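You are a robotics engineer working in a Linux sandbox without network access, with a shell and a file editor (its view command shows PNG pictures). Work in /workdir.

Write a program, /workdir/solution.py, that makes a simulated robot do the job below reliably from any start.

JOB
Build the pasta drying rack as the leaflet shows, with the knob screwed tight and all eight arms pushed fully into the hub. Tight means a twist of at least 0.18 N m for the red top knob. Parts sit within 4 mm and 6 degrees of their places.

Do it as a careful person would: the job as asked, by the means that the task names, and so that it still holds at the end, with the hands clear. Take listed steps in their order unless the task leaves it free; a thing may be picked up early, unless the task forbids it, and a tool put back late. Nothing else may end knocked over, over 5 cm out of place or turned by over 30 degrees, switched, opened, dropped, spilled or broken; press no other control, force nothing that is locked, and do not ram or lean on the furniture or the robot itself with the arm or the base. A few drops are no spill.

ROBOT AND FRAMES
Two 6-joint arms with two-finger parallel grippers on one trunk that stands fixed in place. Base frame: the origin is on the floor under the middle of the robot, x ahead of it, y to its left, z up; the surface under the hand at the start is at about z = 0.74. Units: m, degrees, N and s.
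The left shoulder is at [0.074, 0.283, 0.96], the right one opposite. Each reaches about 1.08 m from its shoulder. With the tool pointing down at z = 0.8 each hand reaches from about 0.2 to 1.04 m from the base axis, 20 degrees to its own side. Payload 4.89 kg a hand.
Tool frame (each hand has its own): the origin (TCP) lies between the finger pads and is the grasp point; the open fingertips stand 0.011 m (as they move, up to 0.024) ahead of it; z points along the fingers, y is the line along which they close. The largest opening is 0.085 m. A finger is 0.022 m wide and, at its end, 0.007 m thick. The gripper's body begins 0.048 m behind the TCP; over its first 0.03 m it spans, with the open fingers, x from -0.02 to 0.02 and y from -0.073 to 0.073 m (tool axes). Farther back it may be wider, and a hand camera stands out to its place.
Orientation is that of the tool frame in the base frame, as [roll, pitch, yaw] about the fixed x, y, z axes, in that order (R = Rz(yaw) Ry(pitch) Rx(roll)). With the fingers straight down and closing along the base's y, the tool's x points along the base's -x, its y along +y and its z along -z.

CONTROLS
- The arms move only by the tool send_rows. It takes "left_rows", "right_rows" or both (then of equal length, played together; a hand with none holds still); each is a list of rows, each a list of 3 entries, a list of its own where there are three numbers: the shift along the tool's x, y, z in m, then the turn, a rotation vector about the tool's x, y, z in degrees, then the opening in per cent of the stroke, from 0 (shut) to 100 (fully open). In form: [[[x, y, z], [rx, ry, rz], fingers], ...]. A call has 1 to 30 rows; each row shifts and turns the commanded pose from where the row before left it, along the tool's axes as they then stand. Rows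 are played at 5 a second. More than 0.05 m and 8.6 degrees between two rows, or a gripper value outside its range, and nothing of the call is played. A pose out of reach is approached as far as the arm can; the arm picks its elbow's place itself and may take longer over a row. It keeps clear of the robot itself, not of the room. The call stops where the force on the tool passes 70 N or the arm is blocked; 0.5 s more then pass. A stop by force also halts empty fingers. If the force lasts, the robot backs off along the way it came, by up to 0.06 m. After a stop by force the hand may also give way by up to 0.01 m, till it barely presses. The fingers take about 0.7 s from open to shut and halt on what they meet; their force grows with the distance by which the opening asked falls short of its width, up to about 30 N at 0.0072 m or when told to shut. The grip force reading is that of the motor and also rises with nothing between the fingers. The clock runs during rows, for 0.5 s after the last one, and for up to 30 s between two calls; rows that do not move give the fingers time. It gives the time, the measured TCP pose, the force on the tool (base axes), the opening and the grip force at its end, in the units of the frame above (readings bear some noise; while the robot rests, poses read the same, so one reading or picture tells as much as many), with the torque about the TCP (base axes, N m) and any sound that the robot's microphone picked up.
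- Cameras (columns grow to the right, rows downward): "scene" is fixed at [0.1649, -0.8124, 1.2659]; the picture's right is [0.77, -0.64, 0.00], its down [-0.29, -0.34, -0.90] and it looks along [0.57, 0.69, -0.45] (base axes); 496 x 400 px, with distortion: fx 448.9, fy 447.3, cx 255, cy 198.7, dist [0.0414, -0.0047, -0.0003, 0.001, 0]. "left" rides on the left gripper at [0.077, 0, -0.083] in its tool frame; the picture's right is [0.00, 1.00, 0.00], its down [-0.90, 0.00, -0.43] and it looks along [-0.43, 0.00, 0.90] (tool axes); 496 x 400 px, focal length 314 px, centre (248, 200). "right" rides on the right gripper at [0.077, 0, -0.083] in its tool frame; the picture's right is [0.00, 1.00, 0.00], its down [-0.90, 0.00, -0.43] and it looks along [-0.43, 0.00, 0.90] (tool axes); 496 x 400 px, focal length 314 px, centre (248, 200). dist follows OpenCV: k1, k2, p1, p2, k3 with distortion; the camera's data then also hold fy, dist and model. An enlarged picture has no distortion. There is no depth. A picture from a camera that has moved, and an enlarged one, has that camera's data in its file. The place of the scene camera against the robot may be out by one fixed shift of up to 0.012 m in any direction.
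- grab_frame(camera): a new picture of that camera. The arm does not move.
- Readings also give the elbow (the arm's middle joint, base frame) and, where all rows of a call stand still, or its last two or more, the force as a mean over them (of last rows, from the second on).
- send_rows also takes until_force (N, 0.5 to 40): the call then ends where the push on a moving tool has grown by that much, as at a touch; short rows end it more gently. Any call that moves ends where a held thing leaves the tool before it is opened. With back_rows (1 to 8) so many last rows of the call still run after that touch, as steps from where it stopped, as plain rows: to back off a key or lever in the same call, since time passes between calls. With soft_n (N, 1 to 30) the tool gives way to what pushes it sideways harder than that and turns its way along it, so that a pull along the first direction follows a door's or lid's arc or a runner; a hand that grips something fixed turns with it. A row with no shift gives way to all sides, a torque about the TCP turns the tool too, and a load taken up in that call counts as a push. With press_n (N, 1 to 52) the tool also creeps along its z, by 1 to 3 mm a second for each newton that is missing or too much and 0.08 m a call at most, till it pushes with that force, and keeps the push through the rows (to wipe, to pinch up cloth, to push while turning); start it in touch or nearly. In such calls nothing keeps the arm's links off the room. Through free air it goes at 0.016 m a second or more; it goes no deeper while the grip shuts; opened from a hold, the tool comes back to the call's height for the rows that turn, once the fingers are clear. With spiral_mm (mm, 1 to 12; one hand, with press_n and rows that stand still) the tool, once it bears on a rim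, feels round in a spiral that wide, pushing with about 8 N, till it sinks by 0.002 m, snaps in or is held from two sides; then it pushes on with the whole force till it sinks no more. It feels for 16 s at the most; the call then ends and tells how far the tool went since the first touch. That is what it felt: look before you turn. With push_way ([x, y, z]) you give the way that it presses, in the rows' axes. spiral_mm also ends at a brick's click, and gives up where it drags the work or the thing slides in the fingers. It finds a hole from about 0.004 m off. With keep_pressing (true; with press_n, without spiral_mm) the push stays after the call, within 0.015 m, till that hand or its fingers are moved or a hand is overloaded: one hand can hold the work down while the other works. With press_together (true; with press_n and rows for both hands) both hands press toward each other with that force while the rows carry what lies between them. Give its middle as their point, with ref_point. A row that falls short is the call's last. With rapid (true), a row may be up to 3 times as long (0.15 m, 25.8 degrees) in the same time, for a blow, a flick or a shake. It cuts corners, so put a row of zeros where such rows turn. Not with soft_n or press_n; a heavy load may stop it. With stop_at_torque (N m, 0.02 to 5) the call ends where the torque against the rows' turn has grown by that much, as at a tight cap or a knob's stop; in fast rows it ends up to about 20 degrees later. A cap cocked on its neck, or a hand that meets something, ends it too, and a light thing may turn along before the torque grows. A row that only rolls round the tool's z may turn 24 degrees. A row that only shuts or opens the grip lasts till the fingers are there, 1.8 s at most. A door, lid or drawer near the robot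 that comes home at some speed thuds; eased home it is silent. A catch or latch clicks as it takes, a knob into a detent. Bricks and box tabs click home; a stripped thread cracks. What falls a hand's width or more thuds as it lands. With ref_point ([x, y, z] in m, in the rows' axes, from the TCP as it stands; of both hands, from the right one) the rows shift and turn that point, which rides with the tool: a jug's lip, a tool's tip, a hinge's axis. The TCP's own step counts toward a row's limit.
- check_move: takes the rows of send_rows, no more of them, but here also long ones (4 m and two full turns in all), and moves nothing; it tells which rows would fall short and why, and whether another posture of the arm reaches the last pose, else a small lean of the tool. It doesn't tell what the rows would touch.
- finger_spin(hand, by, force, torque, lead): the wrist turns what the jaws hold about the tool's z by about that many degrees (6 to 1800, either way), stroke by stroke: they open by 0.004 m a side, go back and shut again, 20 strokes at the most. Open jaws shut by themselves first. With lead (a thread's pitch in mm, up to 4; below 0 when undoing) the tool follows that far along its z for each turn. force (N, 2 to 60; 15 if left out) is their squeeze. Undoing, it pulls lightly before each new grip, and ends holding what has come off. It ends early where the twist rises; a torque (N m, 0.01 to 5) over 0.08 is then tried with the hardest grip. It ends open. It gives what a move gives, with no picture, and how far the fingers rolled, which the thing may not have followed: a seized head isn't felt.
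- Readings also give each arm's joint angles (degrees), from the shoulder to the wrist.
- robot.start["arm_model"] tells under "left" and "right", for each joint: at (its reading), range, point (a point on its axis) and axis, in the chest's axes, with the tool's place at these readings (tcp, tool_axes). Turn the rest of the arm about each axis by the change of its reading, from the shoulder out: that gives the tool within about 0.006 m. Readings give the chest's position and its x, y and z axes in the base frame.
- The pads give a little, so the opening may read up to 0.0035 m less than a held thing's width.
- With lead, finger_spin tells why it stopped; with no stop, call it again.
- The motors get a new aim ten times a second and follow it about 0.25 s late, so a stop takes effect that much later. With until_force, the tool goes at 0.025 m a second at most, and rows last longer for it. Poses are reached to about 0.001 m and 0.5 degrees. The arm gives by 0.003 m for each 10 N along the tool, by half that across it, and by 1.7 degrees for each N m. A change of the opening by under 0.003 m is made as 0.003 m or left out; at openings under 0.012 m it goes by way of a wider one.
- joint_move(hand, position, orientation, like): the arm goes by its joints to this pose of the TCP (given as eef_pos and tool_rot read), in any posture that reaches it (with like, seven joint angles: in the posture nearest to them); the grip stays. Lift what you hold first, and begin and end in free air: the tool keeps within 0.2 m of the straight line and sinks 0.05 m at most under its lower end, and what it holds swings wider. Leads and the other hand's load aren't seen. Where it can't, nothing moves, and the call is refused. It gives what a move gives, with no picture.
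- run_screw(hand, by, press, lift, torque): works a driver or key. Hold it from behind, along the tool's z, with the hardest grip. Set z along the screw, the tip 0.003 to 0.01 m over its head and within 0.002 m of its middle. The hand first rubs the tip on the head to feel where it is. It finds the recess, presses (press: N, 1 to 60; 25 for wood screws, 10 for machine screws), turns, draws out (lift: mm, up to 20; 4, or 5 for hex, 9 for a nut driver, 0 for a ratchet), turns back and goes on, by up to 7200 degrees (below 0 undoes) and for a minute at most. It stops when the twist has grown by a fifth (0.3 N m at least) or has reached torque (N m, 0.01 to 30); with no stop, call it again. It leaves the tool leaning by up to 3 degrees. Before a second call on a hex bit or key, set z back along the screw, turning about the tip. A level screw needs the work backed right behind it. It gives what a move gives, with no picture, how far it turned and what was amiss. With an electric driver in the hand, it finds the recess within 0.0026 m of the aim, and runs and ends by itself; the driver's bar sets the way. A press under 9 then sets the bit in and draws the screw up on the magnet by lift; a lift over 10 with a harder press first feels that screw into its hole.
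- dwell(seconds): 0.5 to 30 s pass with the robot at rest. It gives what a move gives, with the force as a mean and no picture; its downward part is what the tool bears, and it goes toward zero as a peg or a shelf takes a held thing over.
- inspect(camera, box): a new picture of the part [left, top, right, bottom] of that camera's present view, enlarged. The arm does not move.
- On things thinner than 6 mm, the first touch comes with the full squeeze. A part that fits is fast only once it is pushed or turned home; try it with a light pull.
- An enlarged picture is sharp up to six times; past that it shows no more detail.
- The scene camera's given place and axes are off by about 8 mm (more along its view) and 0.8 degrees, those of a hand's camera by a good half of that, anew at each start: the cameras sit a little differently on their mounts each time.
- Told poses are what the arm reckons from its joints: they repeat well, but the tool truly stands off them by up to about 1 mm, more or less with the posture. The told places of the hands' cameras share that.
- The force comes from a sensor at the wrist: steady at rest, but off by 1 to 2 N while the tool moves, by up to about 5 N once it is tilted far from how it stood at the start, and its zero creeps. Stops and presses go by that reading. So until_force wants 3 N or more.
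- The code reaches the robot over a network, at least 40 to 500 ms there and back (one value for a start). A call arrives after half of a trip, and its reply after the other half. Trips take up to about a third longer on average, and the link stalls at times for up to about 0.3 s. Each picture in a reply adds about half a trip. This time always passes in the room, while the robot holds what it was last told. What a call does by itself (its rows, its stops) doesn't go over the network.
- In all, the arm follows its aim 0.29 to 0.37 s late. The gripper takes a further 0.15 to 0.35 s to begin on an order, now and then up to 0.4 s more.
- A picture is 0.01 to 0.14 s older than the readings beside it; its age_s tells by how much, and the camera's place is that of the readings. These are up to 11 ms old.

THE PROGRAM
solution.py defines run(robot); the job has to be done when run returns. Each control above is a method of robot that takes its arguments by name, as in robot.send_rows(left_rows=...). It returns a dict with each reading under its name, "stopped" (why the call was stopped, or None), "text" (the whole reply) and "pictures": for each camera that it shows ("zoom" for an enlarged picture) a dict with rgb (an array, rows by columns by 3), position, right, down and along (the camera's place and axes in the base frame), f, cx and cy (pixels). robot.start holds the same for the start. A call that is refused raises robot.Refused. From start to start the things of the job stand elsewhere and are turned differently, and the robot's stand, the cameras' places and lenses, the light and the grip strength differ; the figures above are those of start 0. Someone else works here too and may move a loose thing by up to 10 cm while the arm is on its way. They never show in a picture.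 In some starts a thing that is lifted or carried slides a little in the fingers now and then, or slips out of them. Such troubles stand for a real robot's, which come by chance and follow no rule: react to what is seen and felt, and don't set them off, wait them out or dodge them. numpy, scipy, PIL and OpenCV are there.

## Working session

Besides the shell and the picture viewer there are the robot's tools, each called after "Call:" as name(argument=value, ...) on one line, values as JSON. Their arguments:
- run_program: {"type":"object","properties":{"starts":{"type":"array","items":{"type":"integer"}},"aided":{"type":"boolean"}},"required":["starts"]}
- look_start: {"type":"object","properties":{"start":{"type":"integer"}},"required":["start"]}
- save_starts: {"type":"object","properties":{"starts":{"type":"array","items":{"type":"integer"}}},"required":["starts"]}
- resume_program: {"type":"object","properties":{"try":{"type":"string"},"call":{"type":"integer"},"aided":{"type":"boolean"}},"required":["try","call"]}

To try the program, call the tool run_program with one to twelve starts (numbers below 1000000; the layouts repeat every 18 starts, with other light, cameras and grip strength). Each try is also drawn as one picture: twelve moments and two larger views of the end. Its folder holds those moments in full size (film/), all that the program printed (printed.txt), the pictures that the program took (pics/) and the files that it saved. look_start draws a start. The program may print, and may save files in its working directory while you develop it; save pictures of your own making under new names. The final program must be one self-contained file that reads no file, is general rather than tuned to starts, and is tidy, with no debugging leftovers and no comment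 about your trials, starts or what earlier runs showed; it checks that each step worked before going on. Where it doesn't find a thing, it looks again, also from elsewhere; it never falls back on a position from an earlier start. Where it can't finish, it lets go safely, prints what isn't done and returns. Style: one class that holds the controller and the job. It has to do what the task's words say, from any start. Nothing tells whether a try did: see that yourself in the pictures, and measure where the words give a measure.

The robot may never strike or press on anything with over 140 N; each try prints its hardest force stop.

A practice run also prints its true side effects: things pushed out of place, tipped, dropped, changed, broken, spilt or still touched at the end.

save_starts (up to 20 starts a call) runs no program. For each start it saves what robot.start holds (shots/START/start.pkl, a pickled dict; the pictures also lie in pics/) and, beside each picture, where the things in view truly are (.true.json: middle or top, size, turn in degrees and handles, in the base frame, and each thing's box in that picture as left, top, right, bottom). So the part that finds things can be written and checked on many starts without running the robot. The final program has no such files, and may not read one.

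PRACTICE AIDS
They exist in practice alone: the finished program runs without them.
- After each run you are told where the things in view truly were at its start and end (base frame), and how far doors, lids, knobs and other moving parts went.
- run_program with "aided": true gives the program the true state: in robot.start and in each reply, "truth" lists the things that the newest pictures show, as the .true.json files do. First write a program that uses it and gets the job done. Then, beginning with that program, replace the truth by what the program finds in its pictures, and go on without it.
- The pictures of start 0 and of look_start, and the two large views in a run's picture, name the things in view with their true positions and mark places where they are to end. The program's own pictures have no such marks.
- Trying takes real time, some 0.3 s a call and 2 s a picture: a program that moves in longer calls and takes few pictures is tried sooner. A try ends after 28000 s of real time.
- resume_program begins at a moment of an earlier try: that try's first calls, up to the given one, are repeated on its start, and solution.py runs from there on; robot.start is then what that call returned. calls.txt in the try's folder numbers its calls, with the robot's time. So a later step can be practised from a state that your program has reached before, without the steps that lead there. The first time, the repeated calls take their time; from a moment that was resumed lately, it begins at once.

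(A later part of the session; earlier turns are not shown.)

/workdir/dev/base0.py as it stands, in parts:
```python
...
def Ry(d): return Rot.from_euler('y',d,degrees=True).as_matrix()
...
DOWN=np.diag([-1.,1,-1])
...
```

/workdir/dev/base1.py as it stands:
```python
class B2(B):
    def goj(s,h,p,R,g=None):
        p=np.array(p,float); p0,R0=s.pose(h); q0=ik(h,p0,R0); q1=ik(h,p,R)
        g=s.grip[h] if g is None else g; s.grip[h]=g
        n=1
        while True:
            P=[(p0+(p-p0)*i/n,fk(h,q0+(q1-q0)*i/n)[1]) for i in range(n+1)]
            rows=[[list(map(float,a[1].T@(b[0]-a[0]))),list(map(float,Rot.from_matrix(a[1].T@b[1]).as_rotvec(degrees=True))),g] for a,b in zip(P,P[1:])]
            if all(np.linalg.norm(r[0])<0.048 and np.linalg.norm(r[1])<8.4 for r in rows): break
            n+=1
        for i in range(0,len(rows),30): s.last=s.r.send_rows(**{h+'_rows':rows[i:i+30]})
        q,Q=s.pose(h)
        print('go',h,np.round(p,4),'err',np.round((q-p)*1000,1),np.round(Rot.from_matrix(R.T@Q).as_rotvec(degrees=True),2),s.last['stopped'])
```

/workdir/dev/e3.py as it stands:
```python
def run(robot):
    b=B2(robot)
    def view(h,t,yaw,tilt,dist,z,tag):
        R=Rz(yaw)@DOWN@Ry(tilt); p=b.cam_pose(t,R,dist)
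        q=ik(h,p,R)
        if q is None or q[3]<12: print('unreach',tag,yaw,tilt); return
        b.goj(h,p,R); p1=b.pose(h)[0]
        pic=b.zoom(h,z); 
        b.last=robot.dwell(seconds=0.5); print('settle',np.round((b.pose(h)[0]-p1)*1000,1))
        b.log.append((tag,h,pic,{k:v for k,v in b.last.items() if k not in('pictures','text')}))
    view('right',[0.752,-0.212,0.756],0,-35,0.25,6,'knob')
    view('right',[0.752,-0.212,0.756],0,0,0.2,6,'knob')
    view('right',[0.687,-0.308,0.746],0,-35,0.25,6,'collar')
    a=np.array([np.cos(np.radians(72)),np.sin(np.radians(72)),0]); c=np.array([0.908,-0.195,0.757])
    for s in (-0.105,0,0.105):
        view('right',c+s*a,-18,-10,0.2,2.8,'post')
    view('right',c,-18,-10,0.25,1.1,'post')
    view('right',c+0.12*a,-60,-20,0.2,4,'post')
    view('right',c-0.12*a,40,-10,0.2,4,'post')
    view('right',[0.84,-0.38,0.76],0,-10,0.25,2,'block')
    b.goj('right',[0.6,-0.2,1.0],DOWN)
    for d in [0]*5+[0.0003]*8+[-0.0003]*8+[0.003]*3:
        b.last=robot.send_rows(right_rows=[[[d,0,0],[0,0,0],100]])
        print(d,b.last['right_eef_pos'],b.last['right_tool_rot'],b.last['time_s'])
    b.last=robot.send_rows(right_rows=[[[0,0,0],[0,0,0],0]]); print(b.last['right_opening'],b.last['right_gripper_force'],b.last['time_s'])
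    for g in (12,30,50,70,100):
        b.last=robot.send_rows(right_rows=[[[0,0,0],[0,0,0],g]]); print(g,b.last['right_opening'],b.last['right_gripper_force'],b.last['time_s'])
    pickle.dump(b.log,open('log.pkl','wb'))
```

View /workdir/m.png

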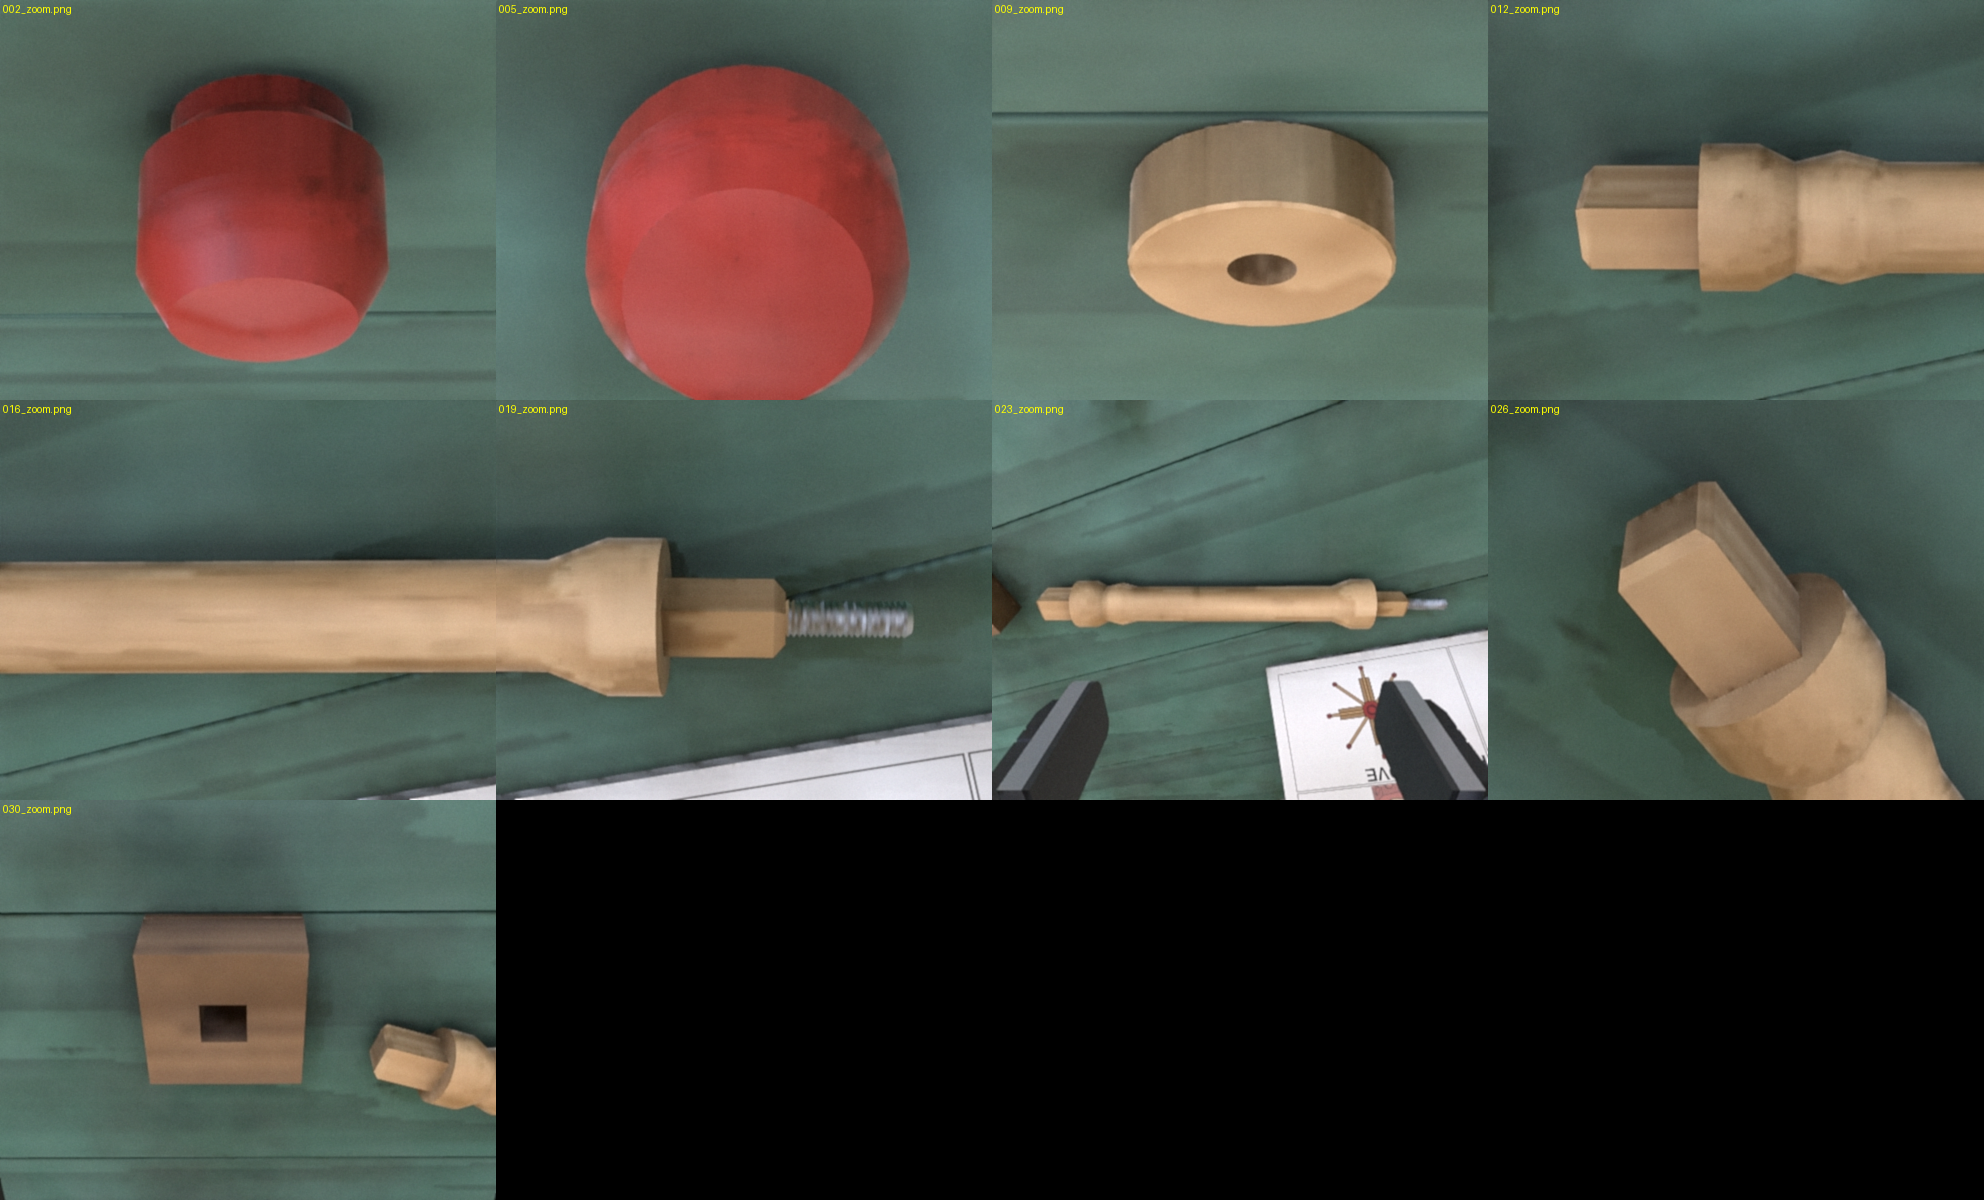

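```bash
cd /workdir; cat > dev/vis0.py <<'E'
import numpy as np, cv2, pickle
from types import SimpleNamespace as NS
from scipy.spatial.transform import Rotation as Rot
def rpy(a): return Rot.from_euler('xyz',a,degrees=True).as_matrix()
def pose(p=(0,0,0),R=np.eye(3)):
    T=np.eye(4); T[:3,:3]=R; T[:3,3]=p; return T
def rot(ax,d): return Rot.from_euler(ax,d,degrees=True).as_matrix()
def apply(T,P): return np.asarray(P)@T[:3,:3].T+T[:3,3]
def twist(x): return pose(x[:3],Rot.from_rotvec(x[3:]).as_matrix())
def ring(r,z,n=32):
    a=(np.arange(n)+.5)*2*np.pi/n
    return np.c_[r*np.cos(a),r*np.sin(a),np.full(n,z)]
def prism(w,z,n): return ring(w/2/np.cos(np.pi/n),z,n)
def lathe(*prof): return np.vstack([ring(r,z) for z,r in prof])
def mkview(p):
    R=np.c_[p['right'],p['down'],p['along']]; R=Rot.from_matrix(R).as_matrix()
    return NS(T=pose(p['position'],R),f=p['f'],c=np.array([p['cx'],p['cy']]),rgb=p['rgb'],img=cv2.GaussianBlur(p['rgb'].astype(np.float32),(0,0),0.7))
def project(v,P,T=None):
    T=v.T if T is None else T
    q=(P-T[:3,3])@T[:3,:3]
    return q[...,:2]/q[...,2:]*v.f+v.c
def outline(m,T,v,step=4):
    hulls=[]
    for P in m.solids:
        uv=project(v,apply(T,P)); i=cv2.convexHull(uv.astype(np.float32),returnPoints=False)[:,0]
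        hulls.append((P[i],uv[i],1))
    loops=list(hulls)
    eye=apply(np.linalg.inv(T),v.T[:3,3])
    for P,n in m.rims:
        d=eye-P.mean(0)
        if d@n>0.25*np.linalg.norm(d): loops.append((P,project(v,apply(T,P)),-1))
    X=[];N=[]
    for k,(P,uv,s) in enumerate(loops):
        P=np.vstack([P,P[:1]]); uv=np.vstack([uv,uv[:1]]); e=np.diff(uv,axis=0); L=np.linalg.norm(e,axis=1)+1e-9
        sg=np.sign(np.sum(uv[:-1,0]*uv[1:,1]-uv[1:,0]*uv[:-1,1]))
        c=np.r_[0,np.cumsum(L)]; t=np.arange(step/2,c[-1],step); j=np.searchsorted(c,t)-1
        x=P[j]+(P[j+1]-P[j])*((t-c[j])/L[j])[:,None]; n=s*sg*np.c_[e[j,1],-e[j,0]]/L[j,None]
        u=project(v,apply(T,x)); ok=(u>3).all(1)&(u<np.array(v.rgb.shape[1::-1])-4).all(1)
        if s>0:
            for kk,(_,h,_) in enumerate(hulls):
                if kk==k: continue
                ee=np.roll(h,-1,0)-h; w=(u+n*1.0)[:,None]-h
                ok&=~((ee[:,0]*w[...,1]-ee[:,1]*w[...,0])>=0).all(1)
        X.append(x[ok]);N.append(n[ok])
    return np.vstack(X),np.vstack(N)
def edges(v,u,n,reach):
    K=int(np.ceil(reach))+3; t=np.arange(-K,K+1)
    g=(u[:,None]+n[:,None]*t[None,:,None]-0.5).astype(np.float32)
    s=cv2.remap(v.img,g[...,0],g[...,1],cv2.INTER_LINEAR,borderMode=cv2.BORDER_REPLICATE)
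    s=s[...,0]-s[...,1]
    d=s[:,:-2]-s[:,2:]; tt=t[1:-1]
    j=np.argmax((d*np.exp(-.5*(tt/(reach+1))**2))[:,2:-2],1)+2; i=np.arange(len(u))
    w=np.clip(np.stack([d[i,j+k] for k in range(-2,3)],1)-0.3*d[i,j][:,None],0,None)+1e-9
    off=tt[j]+w@np.arange(-2,3)/w.sum(1)
    return off,d[i,j]>6
def gn(res,x,nprior,scale,it=3):
    for _ in range(it):
        r=res(x); J=np.stack([(res(x+1e-6*e)-r)/1e-6 for e in np.eye(len(x))],1)
        w=1/(1+(r/scale)**2); 
        if nprior: w[-nprior:]=1
        x=x-np.linalg.solve(J.T@(J*w[:,None])+1e-6*np.eye(len(x)),J.T@(w*r))
    return x,r
def draw(v,m,T,k=2,col=(0,255,255),im=None):
    im=cv2.resize(v.rgb,None,fx=k,fy=k,interpolation=cv2.INTER_CUBIC) if im is None else im
    X,N=outline(m,T,v,3)
    for u in project(v,apply(T,X))*k-.5: cv2.circle(im,(int(round(u[0])),int(round(u[1]))),1,col,-1)
    return im
def hubm(w=.058,h=.028,s=.0128): return NS(solids=[np.vstack([prism(w,-h/2,8),prism(w,h/2,8)])],rims=[(prism(s,h/2,4),np.array([0,0,1.]))])
E
cat > dev/cal0.py <<'E'
import sys; sys.path.insert(0,'/workdir/dev')
from vis0 import *
L=pickle.load(open('/workdir/runs/004_start0/log.pkl','rb'))[:12]
V=[mkview(l[2]) for l in L]; T0=[v.T.copy() for v in V]
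for l,v in zip(L[:4],V):
    Tt=pose(l[3]['right_eef_pos'],rpy(l[3]['right_tool_rot'])); print((np.linalg.inv(Tt)@v.T).round(4)[:3].ravel())
H=pose([.579,-.216,.754],rot('z',-94)); C=np.eye(4); s=.0128; fs=1
f0=[v.f for v in V]
for reach in (0.007,0.004,0.002,0.001,0.0005,0.0005):
    m=hubm(s=s); obs=[]
    for v,t in zip(V,T0):
        v.T=t@C; X,N=outline(m,H,v); u=project(v,apply(H,X)); px=v.f/np.linalg.norm(H[:3,3]-v.T[:3,3])
        off,ok=edges(v,u,N,reach*px); obs.append((v,X[ok],N[ok],(u+N*off[:,None])[ok],px))
    def res(x):
        out=[]
        for v,X,N,U,px in obs:
            X=X.copy(); rim=np.abs(X[:,:2]).max(1)<0.01; X[rim,:2]*=1+x[12]
            out.append(((project(v,apply(H@twist(x[:6]),X),v.T@twist(x[6:12]))-U)*N).sum(1)/px*1000)
        return np.concatenate(out)
    x,r=gn(res,np.zeros(13),0,reach*400); H=H@twist(x[:6]); C=C@twist(x[6:12]); s*=1+x[12]
    print(reach,np.median(abs(r)),H[:3,3].round(5),Rot.from_matrix(H[:3,:3]).as_euler('xyz',degrees=True).round(2),C[:3,3].round(5),Rot.from_matrix(C[:3,:3]).as_rotvec(degrees=True).round(3),s)
# per view residual pose
for v,X,N,U,px in obs:
    f=lambda x:((project(v,apply(pose(x[:3])@H@twist(np.r_[0,0,0,x[3:]]),X))-U)*N).sum(1)/px*1000
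    x,r=gn(f,np.zeros(6),0,0.2,5); print((x[:3]*1000).round(2),np.degrees(x[3:]).round(2),np.median(abs(r)).round(3))
np.save('/workdir/dev/C0.npy',C)
E
python3 dev/cal0.py
```

```text
[-1.000e-03 -9.030e-01 -4.297e-01  7.690e-02  1.000e+00 -7.000e-04
 -8.000e-04  7.000e-04  4.000e-04 -4.297e-01  9.030e-01 -8.180e-02]
[-8.000e-04 -9.032e-01 -4.292e-01  7.630e-02  1.000e+00 -8.000e-04
 -2.000e-04 -1.000e-04 -2.000e-04 -4.292e-01  9.032e-01 -8.190e-02]
[-3.000e-04 -9.033e-01 -4.289e-01  7.590e-02  1.000e+00 -7.000e-04
  7.000e-04 -4.000e-04 -9.000e-04 -4.289e-01  9.033e-01 -8.170e-02]
[ 2.000e-04 -9.034e-01 -4.289e-01  7.570e-02  1.000e+00 -3.000e-04
  1.100e-03  3.000e-04 -1.100e-03 -4.289e-01  9.034e-01 -8.210e-02]
0.007 0.13056620713199785 [ 0.57921 -0.21542  0.75325] [-7.000e-02 -3.700e-01 -9.362e+01] [ 0.00054 -0.00325  0.00994] [-0.121 -0.368 -0.132] 0.012272354635286047
0.004 0.07185781025825963 [ 0.57924 -0.21537  0.7533 ] [ -0.15  -0.24 -93.47] [ 0.0005  -0.00317  0.01027] [-0.118 -0.366 -0.127] 0.01230083865273278
0.002 0.057405938142854177 [ 0.57927 -0.21535  0.7533 ] [-2.000e-02 -2.000e-01 -9.351e+01] [ 0.00052 -0.00314  0.01037] [-0.116 -0.371 -0.084] 0.012320024484328482
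0.001 0.05393885544752007 [ 0.57929 -0.21534  0.7533 ] [ 8.000e-02 -1.900e-01 -9.353e+01] [ 0.00055 -0.00312  0.01042] [-0.115 -0.377 -0.063] 0.012338642440957176
0.0005 0.051039873129484464 [ 0.57929 -0.21535  0.7533 ] [  0.12  -0.18 -93.55] [ 0.00056 -0.00311  0.01043] [-0.113 -0.381 -0.054] 0.012353150955596817
0.0005 0.05078584965639885 [ 0.57929 -0.21535  0.7533 ] [  0.12  -0.18 -93.55] [ 0.00057 -0.00311  0.01043] [-0.113 -0.382 -0.055] 0.01235236624250038
[ 0.08 -0.    0.05] [-0.22  0.1  -0.04] 0.015
[ 0.15 -0.19  0.06] [-0.1   0.09 -0.  ] 0.02
[-0.04  0.04 -0.16] [-0.02  0.07  0.03] 0.015
[-0.18  0.06  0.13] [-0.35  0.24 -0.02] 0.015
[ 0.03  0.37 -0.05] [-0.33  0.52  0.03] 0.018
[-0.01 -0.05  0.04] [-0.14  0.17 -0.  ] 0.021
[-0.07  0.12 -0.05] [-0.11  0.18 -0.08] 0.023
[-0.02 -0.06 -0.01] [-0.23  0.1  -0.02] 0.016
[-0.08  0.03  0.06] [-0.13  0.04 -0.02] 0.017
[-0.02 -0.02  0.13] [-0.11  0.13  0.01] 0.014
[-0.04 -0.13  0.19] [-0.1   0.05  0.01] 0.018
[0.24 0.   0.69] [-0.3   0.44 -0.09] 0.005
```

```bash
cd /workdir; cat > dev/geo0.py <<'E'
import sys; sys.path.insert(0,'/workdir/dev')
from vis0 import *
from PIL import Image
C=np.load('/workdir/dev/C0.npy')
L4=pickle.load(open('/workdir/runs/004_start0/log.pkl','rb')); L5=pickle.load(open('/workdir/runs/005_start0/log.pkl','rb'))
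def views(L,tag):
    out=[]
    for l in L:
        if l[0]==tag: v=mkview(l[2]); v.T=v.T@C; out.append(v)
    return out
UP=np.array([0,0,1.])
def mm(m):
    return NS(solids=[s/1000 for s in m[0]],rims=[(p/1000,n) for p,n in m[1]])
def knob(d): return mm(([lathe((-15.5,d[0]),(d[1],d[0])),lathe((d[1],d[0]),(d[2],16),(d[3],16),(15.5,d[4]))],[]))
def collar(d): return mm(([lathe((-6,17-d[1]),(-6+d[1],17),(6-d[1],17),(6,17-d[1]))],[(ring(d[0],6),UP)]))
def arm(d): return mm(([lathe((0,d[0]),(d[1],d[2]),(d[3],d[2])),lathe((d[3],d[2]),(d[4],d[9]),(d[5],8),(d[6],d[9]),(d[7],d[8]))],[]))
def post(d):
    w,c,s,a,b,rb,e,re,f,r,g,h,t,w2,u,c2=d
    return mm(([np.vstack([prism(w-2*c,0,4),prism(w,c,4),prism(w,s,4)]),lathe((s,17),(a,17),(b,rb)),lathe((b,rb),(e,re),(f,r)),lathe((f,r),(g,r)),lathe((g,r),(h,17),(t,17)),np.vstack([prism(w2,t,4),prism(w2,u-c2,4),prism(w2-2*c2,u,4)])],[]))
def ext(pr,w=18): return np.array([(x,y,z) for x,z in pr for y in(-w,w)],float)
def foot(d,up):
    n,xs,ze,s,zn,c=d
    if up: pr=[(n,-14+c),(n+c,-14),(110,-14),(110,ze),(xs,14),(n,14)]; mid=[(-n,zn),(n,zn),(n,14),(-n,14)]
    else: pr=[(n,-14),(110,-14),(110,ze),(xs,14),(n+c,14),(n,14-c)]; mid=[(-n,zn),(n,zn),(n,-14),(-n,-14)]
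    return mm(([ext(pr),ext([(-x,z) for x,z in pr]),ext(mid)],[(prism(s,14 if up else zn,4),UP)]))
def fit(mk,d,T,V,name,fixroll=False):
    d=np.array(d,float)
    for reach in (0.005,0.003,0.002,0.0015,0.001,0.001,0.0005,0.0005,0.0005):
        m=mk(d); obs=[]
        for v in V:
            X,N=outline(m,T,v); u=project(v,apply(T,X)); px=v.f/np.median(np.linalg.norm(apply(T,X)-v.T[:3,3],axis=1))
            off,ok=edges(v,u,N,reach*px); X,N,U=X[ok],N[ok],(u+N*off[:,None])[ok]
            # express as vertex blends
            allv=np.vstack(m.solids+[r[0] for r in m.rims]); D=np.zeros((len(X),3,len(d)))
            idx=[];o=0
            segs=[]
            for P in m.solids:
                i=cv2.convexHull(project(v,apply(T,P)).astype(np.float32),returnPoints=False)[:,0]+o; segs+=list(zip(i,np.roll(i,-1))); o+=len(P)
            for P,_ in m.rims:
                i=np.arange(len(P))+o; segs+=list(zip(i,np.roll(i,-1))); o+=len(P)
            segs=np.array(segs); A=allv[segs[:,0]];E=allv[segs[:,1]]-A
            t=np.clip(((X[:,None]-A)*E).sum(2)/((E*E).sum(1)+1e-18),0,1); j=np.argmin(np.linalg.norm(A+t[...,None]*E-X[:,None],axis=2),1)
            obs.append((v,segs[j],t[np.arange(len(X)),j],N,U,px))
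        free=reach<0.0025
        def res(x):
            m=mk(d+x[6:]*1000*free); allv=np.vstack(m.solids+[r[0] for r in m.rims]); out=[]
            for v,sg,t,N,U,px in obs:
                X=allv[sg[:,0]]*(1-t[:,None])+allv[sg[:,1]]*t[:,None]
                out.append(((project(v,apply(T@twist(x[:6]),X))-U)*N).sum(1)/px*1000)
            return np.concatenate(out+[x[6:]*100,x[5:6]*(1e3 if fixroll else 0.1)])
        x,r=gn(res,np.zeros(6+len(d)),len(d)+1,reach*400); T=T@twist(x[:6]); d=d+x[6:]*1000*free
    print(name,np.median(abs(r)).round(3),d.round(2),T[:3,3].round(4),T[:3,2].round(3),T[:3,0].round(3))
    return [draw(v,mk(d),T,1) for v in V]
ims=[]
ims+=fit(knob,[12,-9,-5,8,12],pose([.752,-.212,.755]),views(L5,'knob'),'knob',1)
ims+=fit(collar,[4.4,.6],pose([.687,-.308,.746]),views(L5,'collar'),'collar',1)
a=np.array([np.cos(np.radians(-127)),np.sin(np.radians(-127)),0])
ims+=fit(arm,[3.4,2,5,124,128,132,136,140,4,7.5],pose(np.array([.666,-.076,.745])-.07*a,rot('z',-127)@rot('y',88.5)),views(L4,'arm'),'arm',1)[:3]
a=np.array([np.cos(np.radians(72)),np.sin(np.radians(72)),0])
ims+=fit(post,[16,1.5,27,40,49,13,59,15,69,12.5,200,213,226,12,252,2],pose(np.array([.908,-.195,.757])-.1395*a,rot('z',72)@rot('y',90)@rot('z',35)),views(L5,'post'),'post')[:5]
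ims+=fit(lambda d:foot(d,1),[18.2,70,2,16.4,0,1.5],pose([.748,-.51,.754],rot('z',-5)),views(L4,'up'),'up')[:2]
ims+=fit(lambda d:foot(d,0),[18.2,70,2,16.4,0,1.5],pose([.763,-.024,.754],rot('z',-92)),views(L4,'low'),'low')
W=Image.new('RGB',(496*4,400*4))
for i,im in enumerate(ims): W.paste(Image.fromarray(im),(496*(i%4),400*(i//4)))
W.save('/workdir/m.png')
E
python3 dev/geo0.py
```

```text
knob 0.113 [ 11.41 -12.08  -6.85   7.24  10.44] [ 0.753  -0.2115  0.754 ] [ 0.122 -0.006  0.992] [ 0.993 -0.001 -0.122]
collar 0.016 [4.4  0.42] [ 0.6876 -0.307   0.7456] [0.001 0.003 1.   ] [ 1.    -0.    -0.001]
arm 0.065 [  3.78   2.22   5.04 125.01 127.99 132.1  136.07 139.98   3.94   7.38] [ 0.7082 -0.0193  0.7444] [-0.605 -0.796  0.017] [-0.01  -0.014 -1.   ]
post 0.071 [ 16.31   1.87  26.72  35.44  46.51  12.11  55.89  14.62  66.35  12.09
 201.23 214.2  226.62  12.28 253.     2.76] [ 0.8655 -0.3276  0.755 ] [0.306 0.952 0.007] [ 0.021  0.    -1.   ]
up 0.064 [ 1.840e+01  7.038e+01  2.220e+00  1.612e+01 -5.000e-02  1.200e+00] [ 0.7488 -0.5097  0.7529] [-0.004 -0.003  1.   ] [ 0.996 -0.09   0.003]
low 0.092 [1.826e+01 7.147e+01 2.580e+00 1.632e+01 4.000e-02 1.400e+00] [ 0.7638 -0.0233  0.7531] [-0.004  0.003  1.   ] [-0.029 -1.     0.003]
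```

View /workdir/m.png

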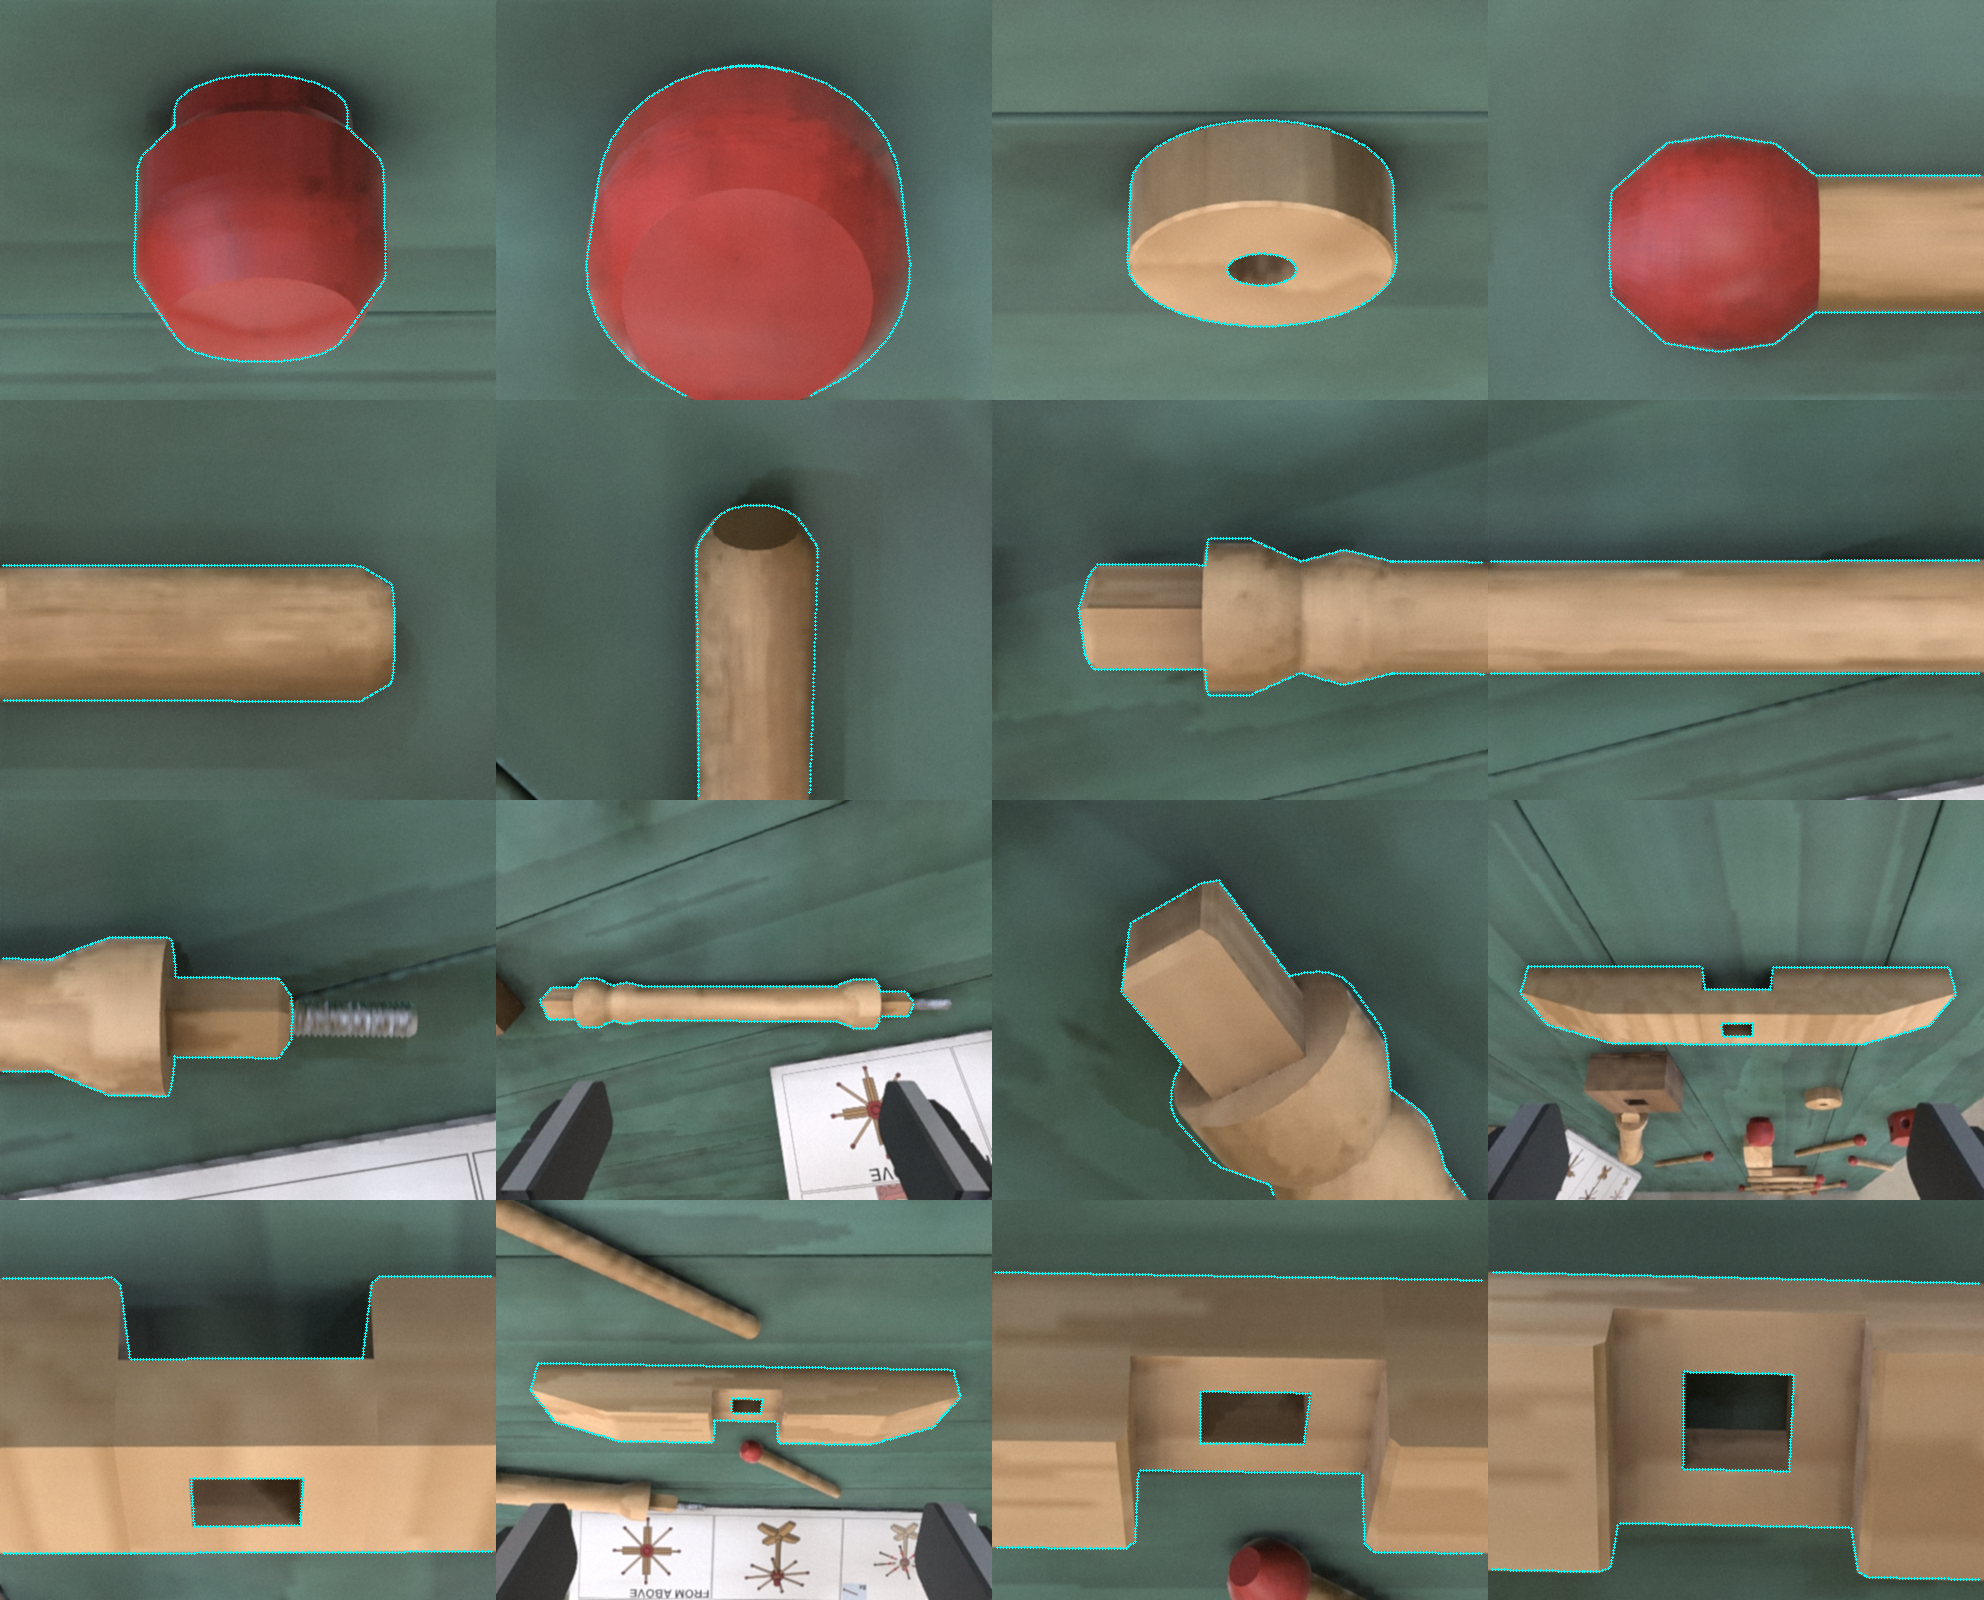

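```bash
mkdir -p /workdir/src; cd /workdir; cat > src/a_geometry.py <<'E'
"""Builds the pasta drying rack: feet, post, hub, collar, knob and eight arms."""
from itertools import product
from types import SimpleNamespace as Record

import cv2
import numpy as np
from scipy import ndimage
from scipy.spatial import cKDTree
from scipy.spatial.transform import Rotation

X, Y, Z = np.eye(3)


# ---------------------------------------------------------------- poses (4 x 4 matrices)

def pose(place=(0, 0, 0), axes=np.eye(3)):
    out = np.eye(4)
    out[:3, :3], out[:3, 3] = axes, place
    return out


def shift(*vector):
    return pose(np.ravel(vector))


def turn(axis, degrees):
    return pose(axes=Rotation.from_rotvec(np.radians(degrees) * np.asarray(axis)).as_matrix())


def twist(vector):
    """The pose of a shift (m) and a rotation vector (radians)."""
    return pose(vector[:3], cv2.Rodrigues(np.asarray(vector[3:], float))[0])


def inverse(frame):
    return pose(-frame[:3, :3].T @ frame[:3, 3], frame[:3, :3].T)


def apply(frame, points):
    return np.asarray(points) @ frame[:3, :3].T + frame[:3, 3]


def length(vectors):
    return np.linalg.norm(vectors, axis=-1)


def unit(vector):
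    return np.asarray(vector) / max(length(vector), 1e-12)


def heading(vector):
    return np.degrees(np.arctan2(vector[1], vector[0]))


def angle(a, b):
    return np.degrees(np.arccos(np.clip(unit(a) @ unit(b), -1, 1)))


def rotation_vector(start, end):
    """The turn from one pose to another, in degrees about the axes of the first."""
    return Rotation.from_matrix(start[:3, :3].T @ end[:3, :3]).as_rotvec(degrees=True)


def tool_down(place, yaw=0.0, tilt=0.0):
    """A tool pose with the fingers down; a positive tilt swings them to the camera's side."""
    return shift(place) @ turn(Z, yaw) @ turn(Y, 180 + tilt)


E
cat > src/b_shapes.py <<'E'
# ---------------------------------------------------------------- the parts

FOOT_HEIGHT, POST_BODY, HUB_HEIGHT, COLLAR_HEIGHT = 0.028, 0.200, 0.028, 0.012
TENON, TOP_TENON, STUD, THREAD_PITCH_MM = 0.0267, 0.026, 0.026, 1.25
HUB_RADIUS, HOLE_DEPTH, ARM_LENGTH = 0.029, 0.018, 0.140


def ring(radius, z, corners=32):
    around = (np.arange(corners) + 0.5) * 2 * np.pi / corners
    return np.c_[radius * np.cos(around), radius * np.sin(around), np.full(corners, z)] / 1000


def polygon(width, z, corners):
    return ring(width / 2 / np.cos(np.pi / corners), z, corners)


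def turned(*profile):
    """A convex solid turned about z, from (z, radius) pairs in mm."""
    return np.vstack([ring(radius, z) for z, radius in profile])


def prism(corners, *profile):
    """A convex prism along z, from (z, width across the flats) pairs in mm."""
    return np.vstack([polygon(width, z, corners) for z, width in profile])


def plank(*profile):
    """A convex piece of a foot, from (x, z) pairs in mm."""
    return np.array([(x, y, z) for x, z in profile for y in (-18, 18)]) / 1000


def shape(solids, rims=(), middle=0.0):
    """Convex solids and hole rims with their colours, the middle, and points on the surface."""
    skin = []
    for corners, _ in solids:
        hull = ConvexHull(corners)
        low, high = corners.min(0) - 0.002, corners.max(0) + 0.002
        grid = np.stack(np.meshgrid(*map(np.arange, low, high, [0.003] * 3)), -1).reshape(-1, 3)
        outside = grid @ hull.equations[:, :3].T + hull.equations[:, 3]
        gap, face = outside.max(1), outside.argmax(1)
        near = abs(gap) < 0.0018
        skin.append(grid[near] - gap[near, None] * hull.equations[face[near], :3])
    return Record(solids=solids, rims=rims, middle=middle * Z, skin=np.vstack(skin))


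def foot(notch_up):
    outer = [(110, 0), (110, 16.4), (70.7, 28)]
    if notch_up:
        half = plank((18.2, 0), *outer, (19.6, 28), (18.2, 26.6))
    else:
        half = plank((18.2, 1.4), (19.6, 0), *outer, (18.2, 28))
    low = 0 if notch_up else 14
    bridge = plank((-18.2, low), (18.2, low), (18.2, low + 14), (-18.2, low + 14))
    rims = [(polygon(16.3, low + 14, 4), Z, "wood"), (polygon(16.3, low, 4), -Z, "wood")]
    return shape([(half, "wood"), (half * (-1, 1, 1), "wood"), (bridge, "wood")], rims, 0.014)


SHAPES = {
    "lower foot": foot(notch_up=True),
    "upper foot": foot(notch_up=False),
    "post": shape([(prism(4, (-26.7, 12.6), (-24.8, 16), (0, 16)), "wood"),
                   (turned((0, 17), (9, 17), (20, 12)), "wood"),
                   (turned((20, 12), (29.3, 14.6), (39.7, 12)), "wood"),
                   (turned((39.7, 12), (174.5, 12)), "wood"),
                   (turned((174.5, 12), (187.6, 17), (200, 17)), "wood"),
                   (prism(4, (200, 12), (223.7, 12), (226.2, 8)), "wood"),
                   (turned((226.2, 3.8), (252, 3.8)), "steel")], middle=0.105),
    "hub": shape([(prism(8, (0, 58), (28, 58)), "red")],
                 [(polygon(12.35, 28, 4), Z, "red"), (polygon(12.35, 0, 4), -Z, "red")], 0.014),
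    "collar": shape([(turned((0, 16.6), (0.4, 17), (11.6, 17), (12, 16.6)), "wood")],
                    [(ring(4.4, 12), Z, "wood"), (ring(4.4, 0), -Z, "wood")], 0.006),
    "knob": shape([(turned((0, 12), (6, 12)), "red"),
                   (turned((6, 12), (10, 16), (23, 16), (31, 12)), "red")],
                  [(ring(4, 0), -Z, "red")], 0.016),
    "arm": shape([(turned((0, 3.7), (2.1, 5), (125, 5)), "wood"),
                  (turned((125, 5), (128, 7.4), (132, 8), (136, 7.4), (140, 4)), "red")], middle=0.070),
}

# Where each part sits in the frame of the lower foot.
SEATS = {
    "lower foot": pose(),
    "upper foot": turn(Z, 90),
    "post": shift(FOOT_HEIGHT * Z),
    "hub": shift((FOOT_HEIGHT + POST_BODY) * Z),
    "collar": shift((FOOT_HEIGHT + POST_BODY + HUB_HEIGHT) * Z),
    "knob": shift((FOOT_HEIGHT + POST_BODY + HUB_HEIGHT + COLLAR_HEIGHT) * Z),
}


def arm_seat(hole):
    """Where an arm sits in the frame of the hub; its z runs from its tip to its ball."""
    return turn(Z, 45 * hole) @ shift(HUB_RADIUS - HOLE_DEPTH, 0, HUB_HEIGHT / 2) @ turn(Y, 90)


def joined(placed):
    """One shape out of (name, pose) pairs."""
    return Record(
        solids=[(apply(at, c), colour) for name, at in placed for c, colour in SHAPES[name].solids],
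        rims=[(apply(at, c), at[:3, :3] @ n, colour) for name, at in placed for c, n, colour in SHAPES[name].rims],
        middle=apply(placed[0][1], SHAPES[placed[0][0]].middle),
        skin=np.vstack([apply(at, SHAPES[name].skin) for name, at in placed]))


E
sed -i 's/from scipy.spatial import cKDTree/from scipy.spatial import ConvexHull, cKDTree/' src/a_geometry.py
cat > dev/geo1.py <<'E'
exec(open('/workdir/dev/geo0.py').read().split('ims=[]')[0].replace("x[5:6]*(1e3 if fixroll else 0.1)]","x[3:6]*1e5]").replace("len(d)+1","len(d)+3"))
def knob(d): return mm(([lathe((-15.5,d[0]),(d[1],d[0])),lathe((d[1],d[0]),(d[2],d[5]),(d[3],16),(d[6],d[4]))],[]))
V=views(L5,'knob')
ims=fit(knob,[12,-9.5,-5.5,7.5,12,16,15.5],pose([.7525,-.2115,.755]),V,'knob',1)
V=views(L4,'hub')
H=pose([0.57929,-0.21535,0.7533],rot('z',-93.55))
for v in (V[8],V[7]):
    im=cv2.resize(v.rgb,None,fx=2,fy=2,interpolation=cv2.INTER_CUBIC)
    for k in range(8):
        T=H@pose(R=rot('z',45*k))@pose([.029,0,0],rot('y',90))
        if (v.T[:3,3]-T[:3,3])@T[:3,2]<0: continue
        for r,z in((.0065,0),(.0052,-.0013)):
            for u in project(v,apply(T,ring(r,z)))*2-.5: cv2.circle(im,(int(round(u[0])),int(round(u[1]))),1,(0,255,255),-1)
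    ims.append(im)
W=Image.new('RGB',(496*4,400*3))
for i,im in enumerate(ims[:2]): W.paste(Image.fromarray(im),(496*i,0))
for i,im in enumerate(ims[2:]): W.paste(Image.fromarray(im),(992*i,400))
W.resize((1488,900)).save('/workdir/m.png')
E
python3 dev/geo1.py
```

```text
knob 0.114 [ 12.01 -11.07  -7.6    6.47  12.02  15.9   13.52] [ 0.7528 -0.2114  0.7547] [ 0. -0.  1.] [ 1. -0. -0.]
```

View /workdir/m.png

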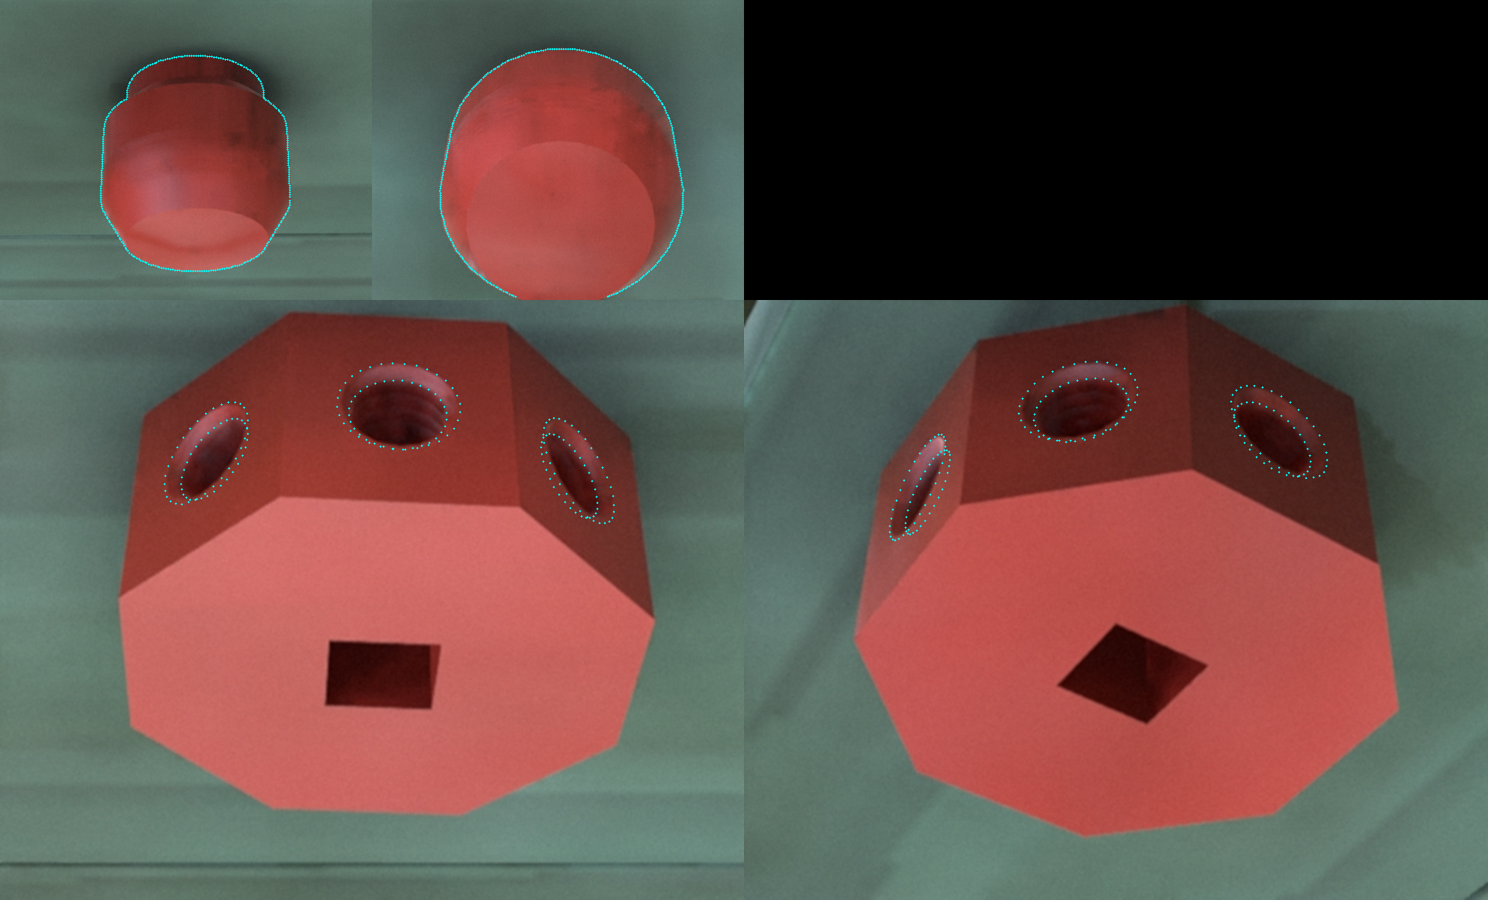

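```bash
cd /workdir; python3 - <<'E'
s=open('src/b_shapes.py').read()
s=s.replace('''(turned((0, 12), (6, 12)), "red"),
                   (turned((6, 12), (10, 16), (23, 16), (31, 12)), "red")],''','''(turned((0, 12), (4.4, 12)), "red"),
                   (turned((4.4, 12), (8, 16), (22, 16), (29, 12), (30.5, 1)), "red")],''').replace('[(ring(4, 0), -Z, "red")], 0.016)','[(ring(4, 0), -Z, "red")], 0.015)')
open('src/b_shapes.py','w').write(s)
E
cat > dev/e4.py <<'E'
def run(robot):
    b=B2(robot)
    R=DOWN@Ry(15)
    for h,y in (('left',0.38),('left',0.09),('left',None),('right',-0.19),('right',-0.48)):
        if y is None: b.goj(h,[0.55,0.4,1.14],R); continue
        b.goj(h,[0.67,y,1.14],R)
        r=robot.grab_frame(camera=h)
        b.log.append(('survey',h,r['pictures'][h],{k:v for k,v in b.last.items() if k not in('pictures','text')},r.get('truth')))
    pickle.dump(b.log,open('log.pkl','wb'))
E
cat dev/base0.py dev/kin.py dev/base1.py dev/e4.py | sed "s/^        print('go'.*//" > solution.py
```

```text
(no output)
```

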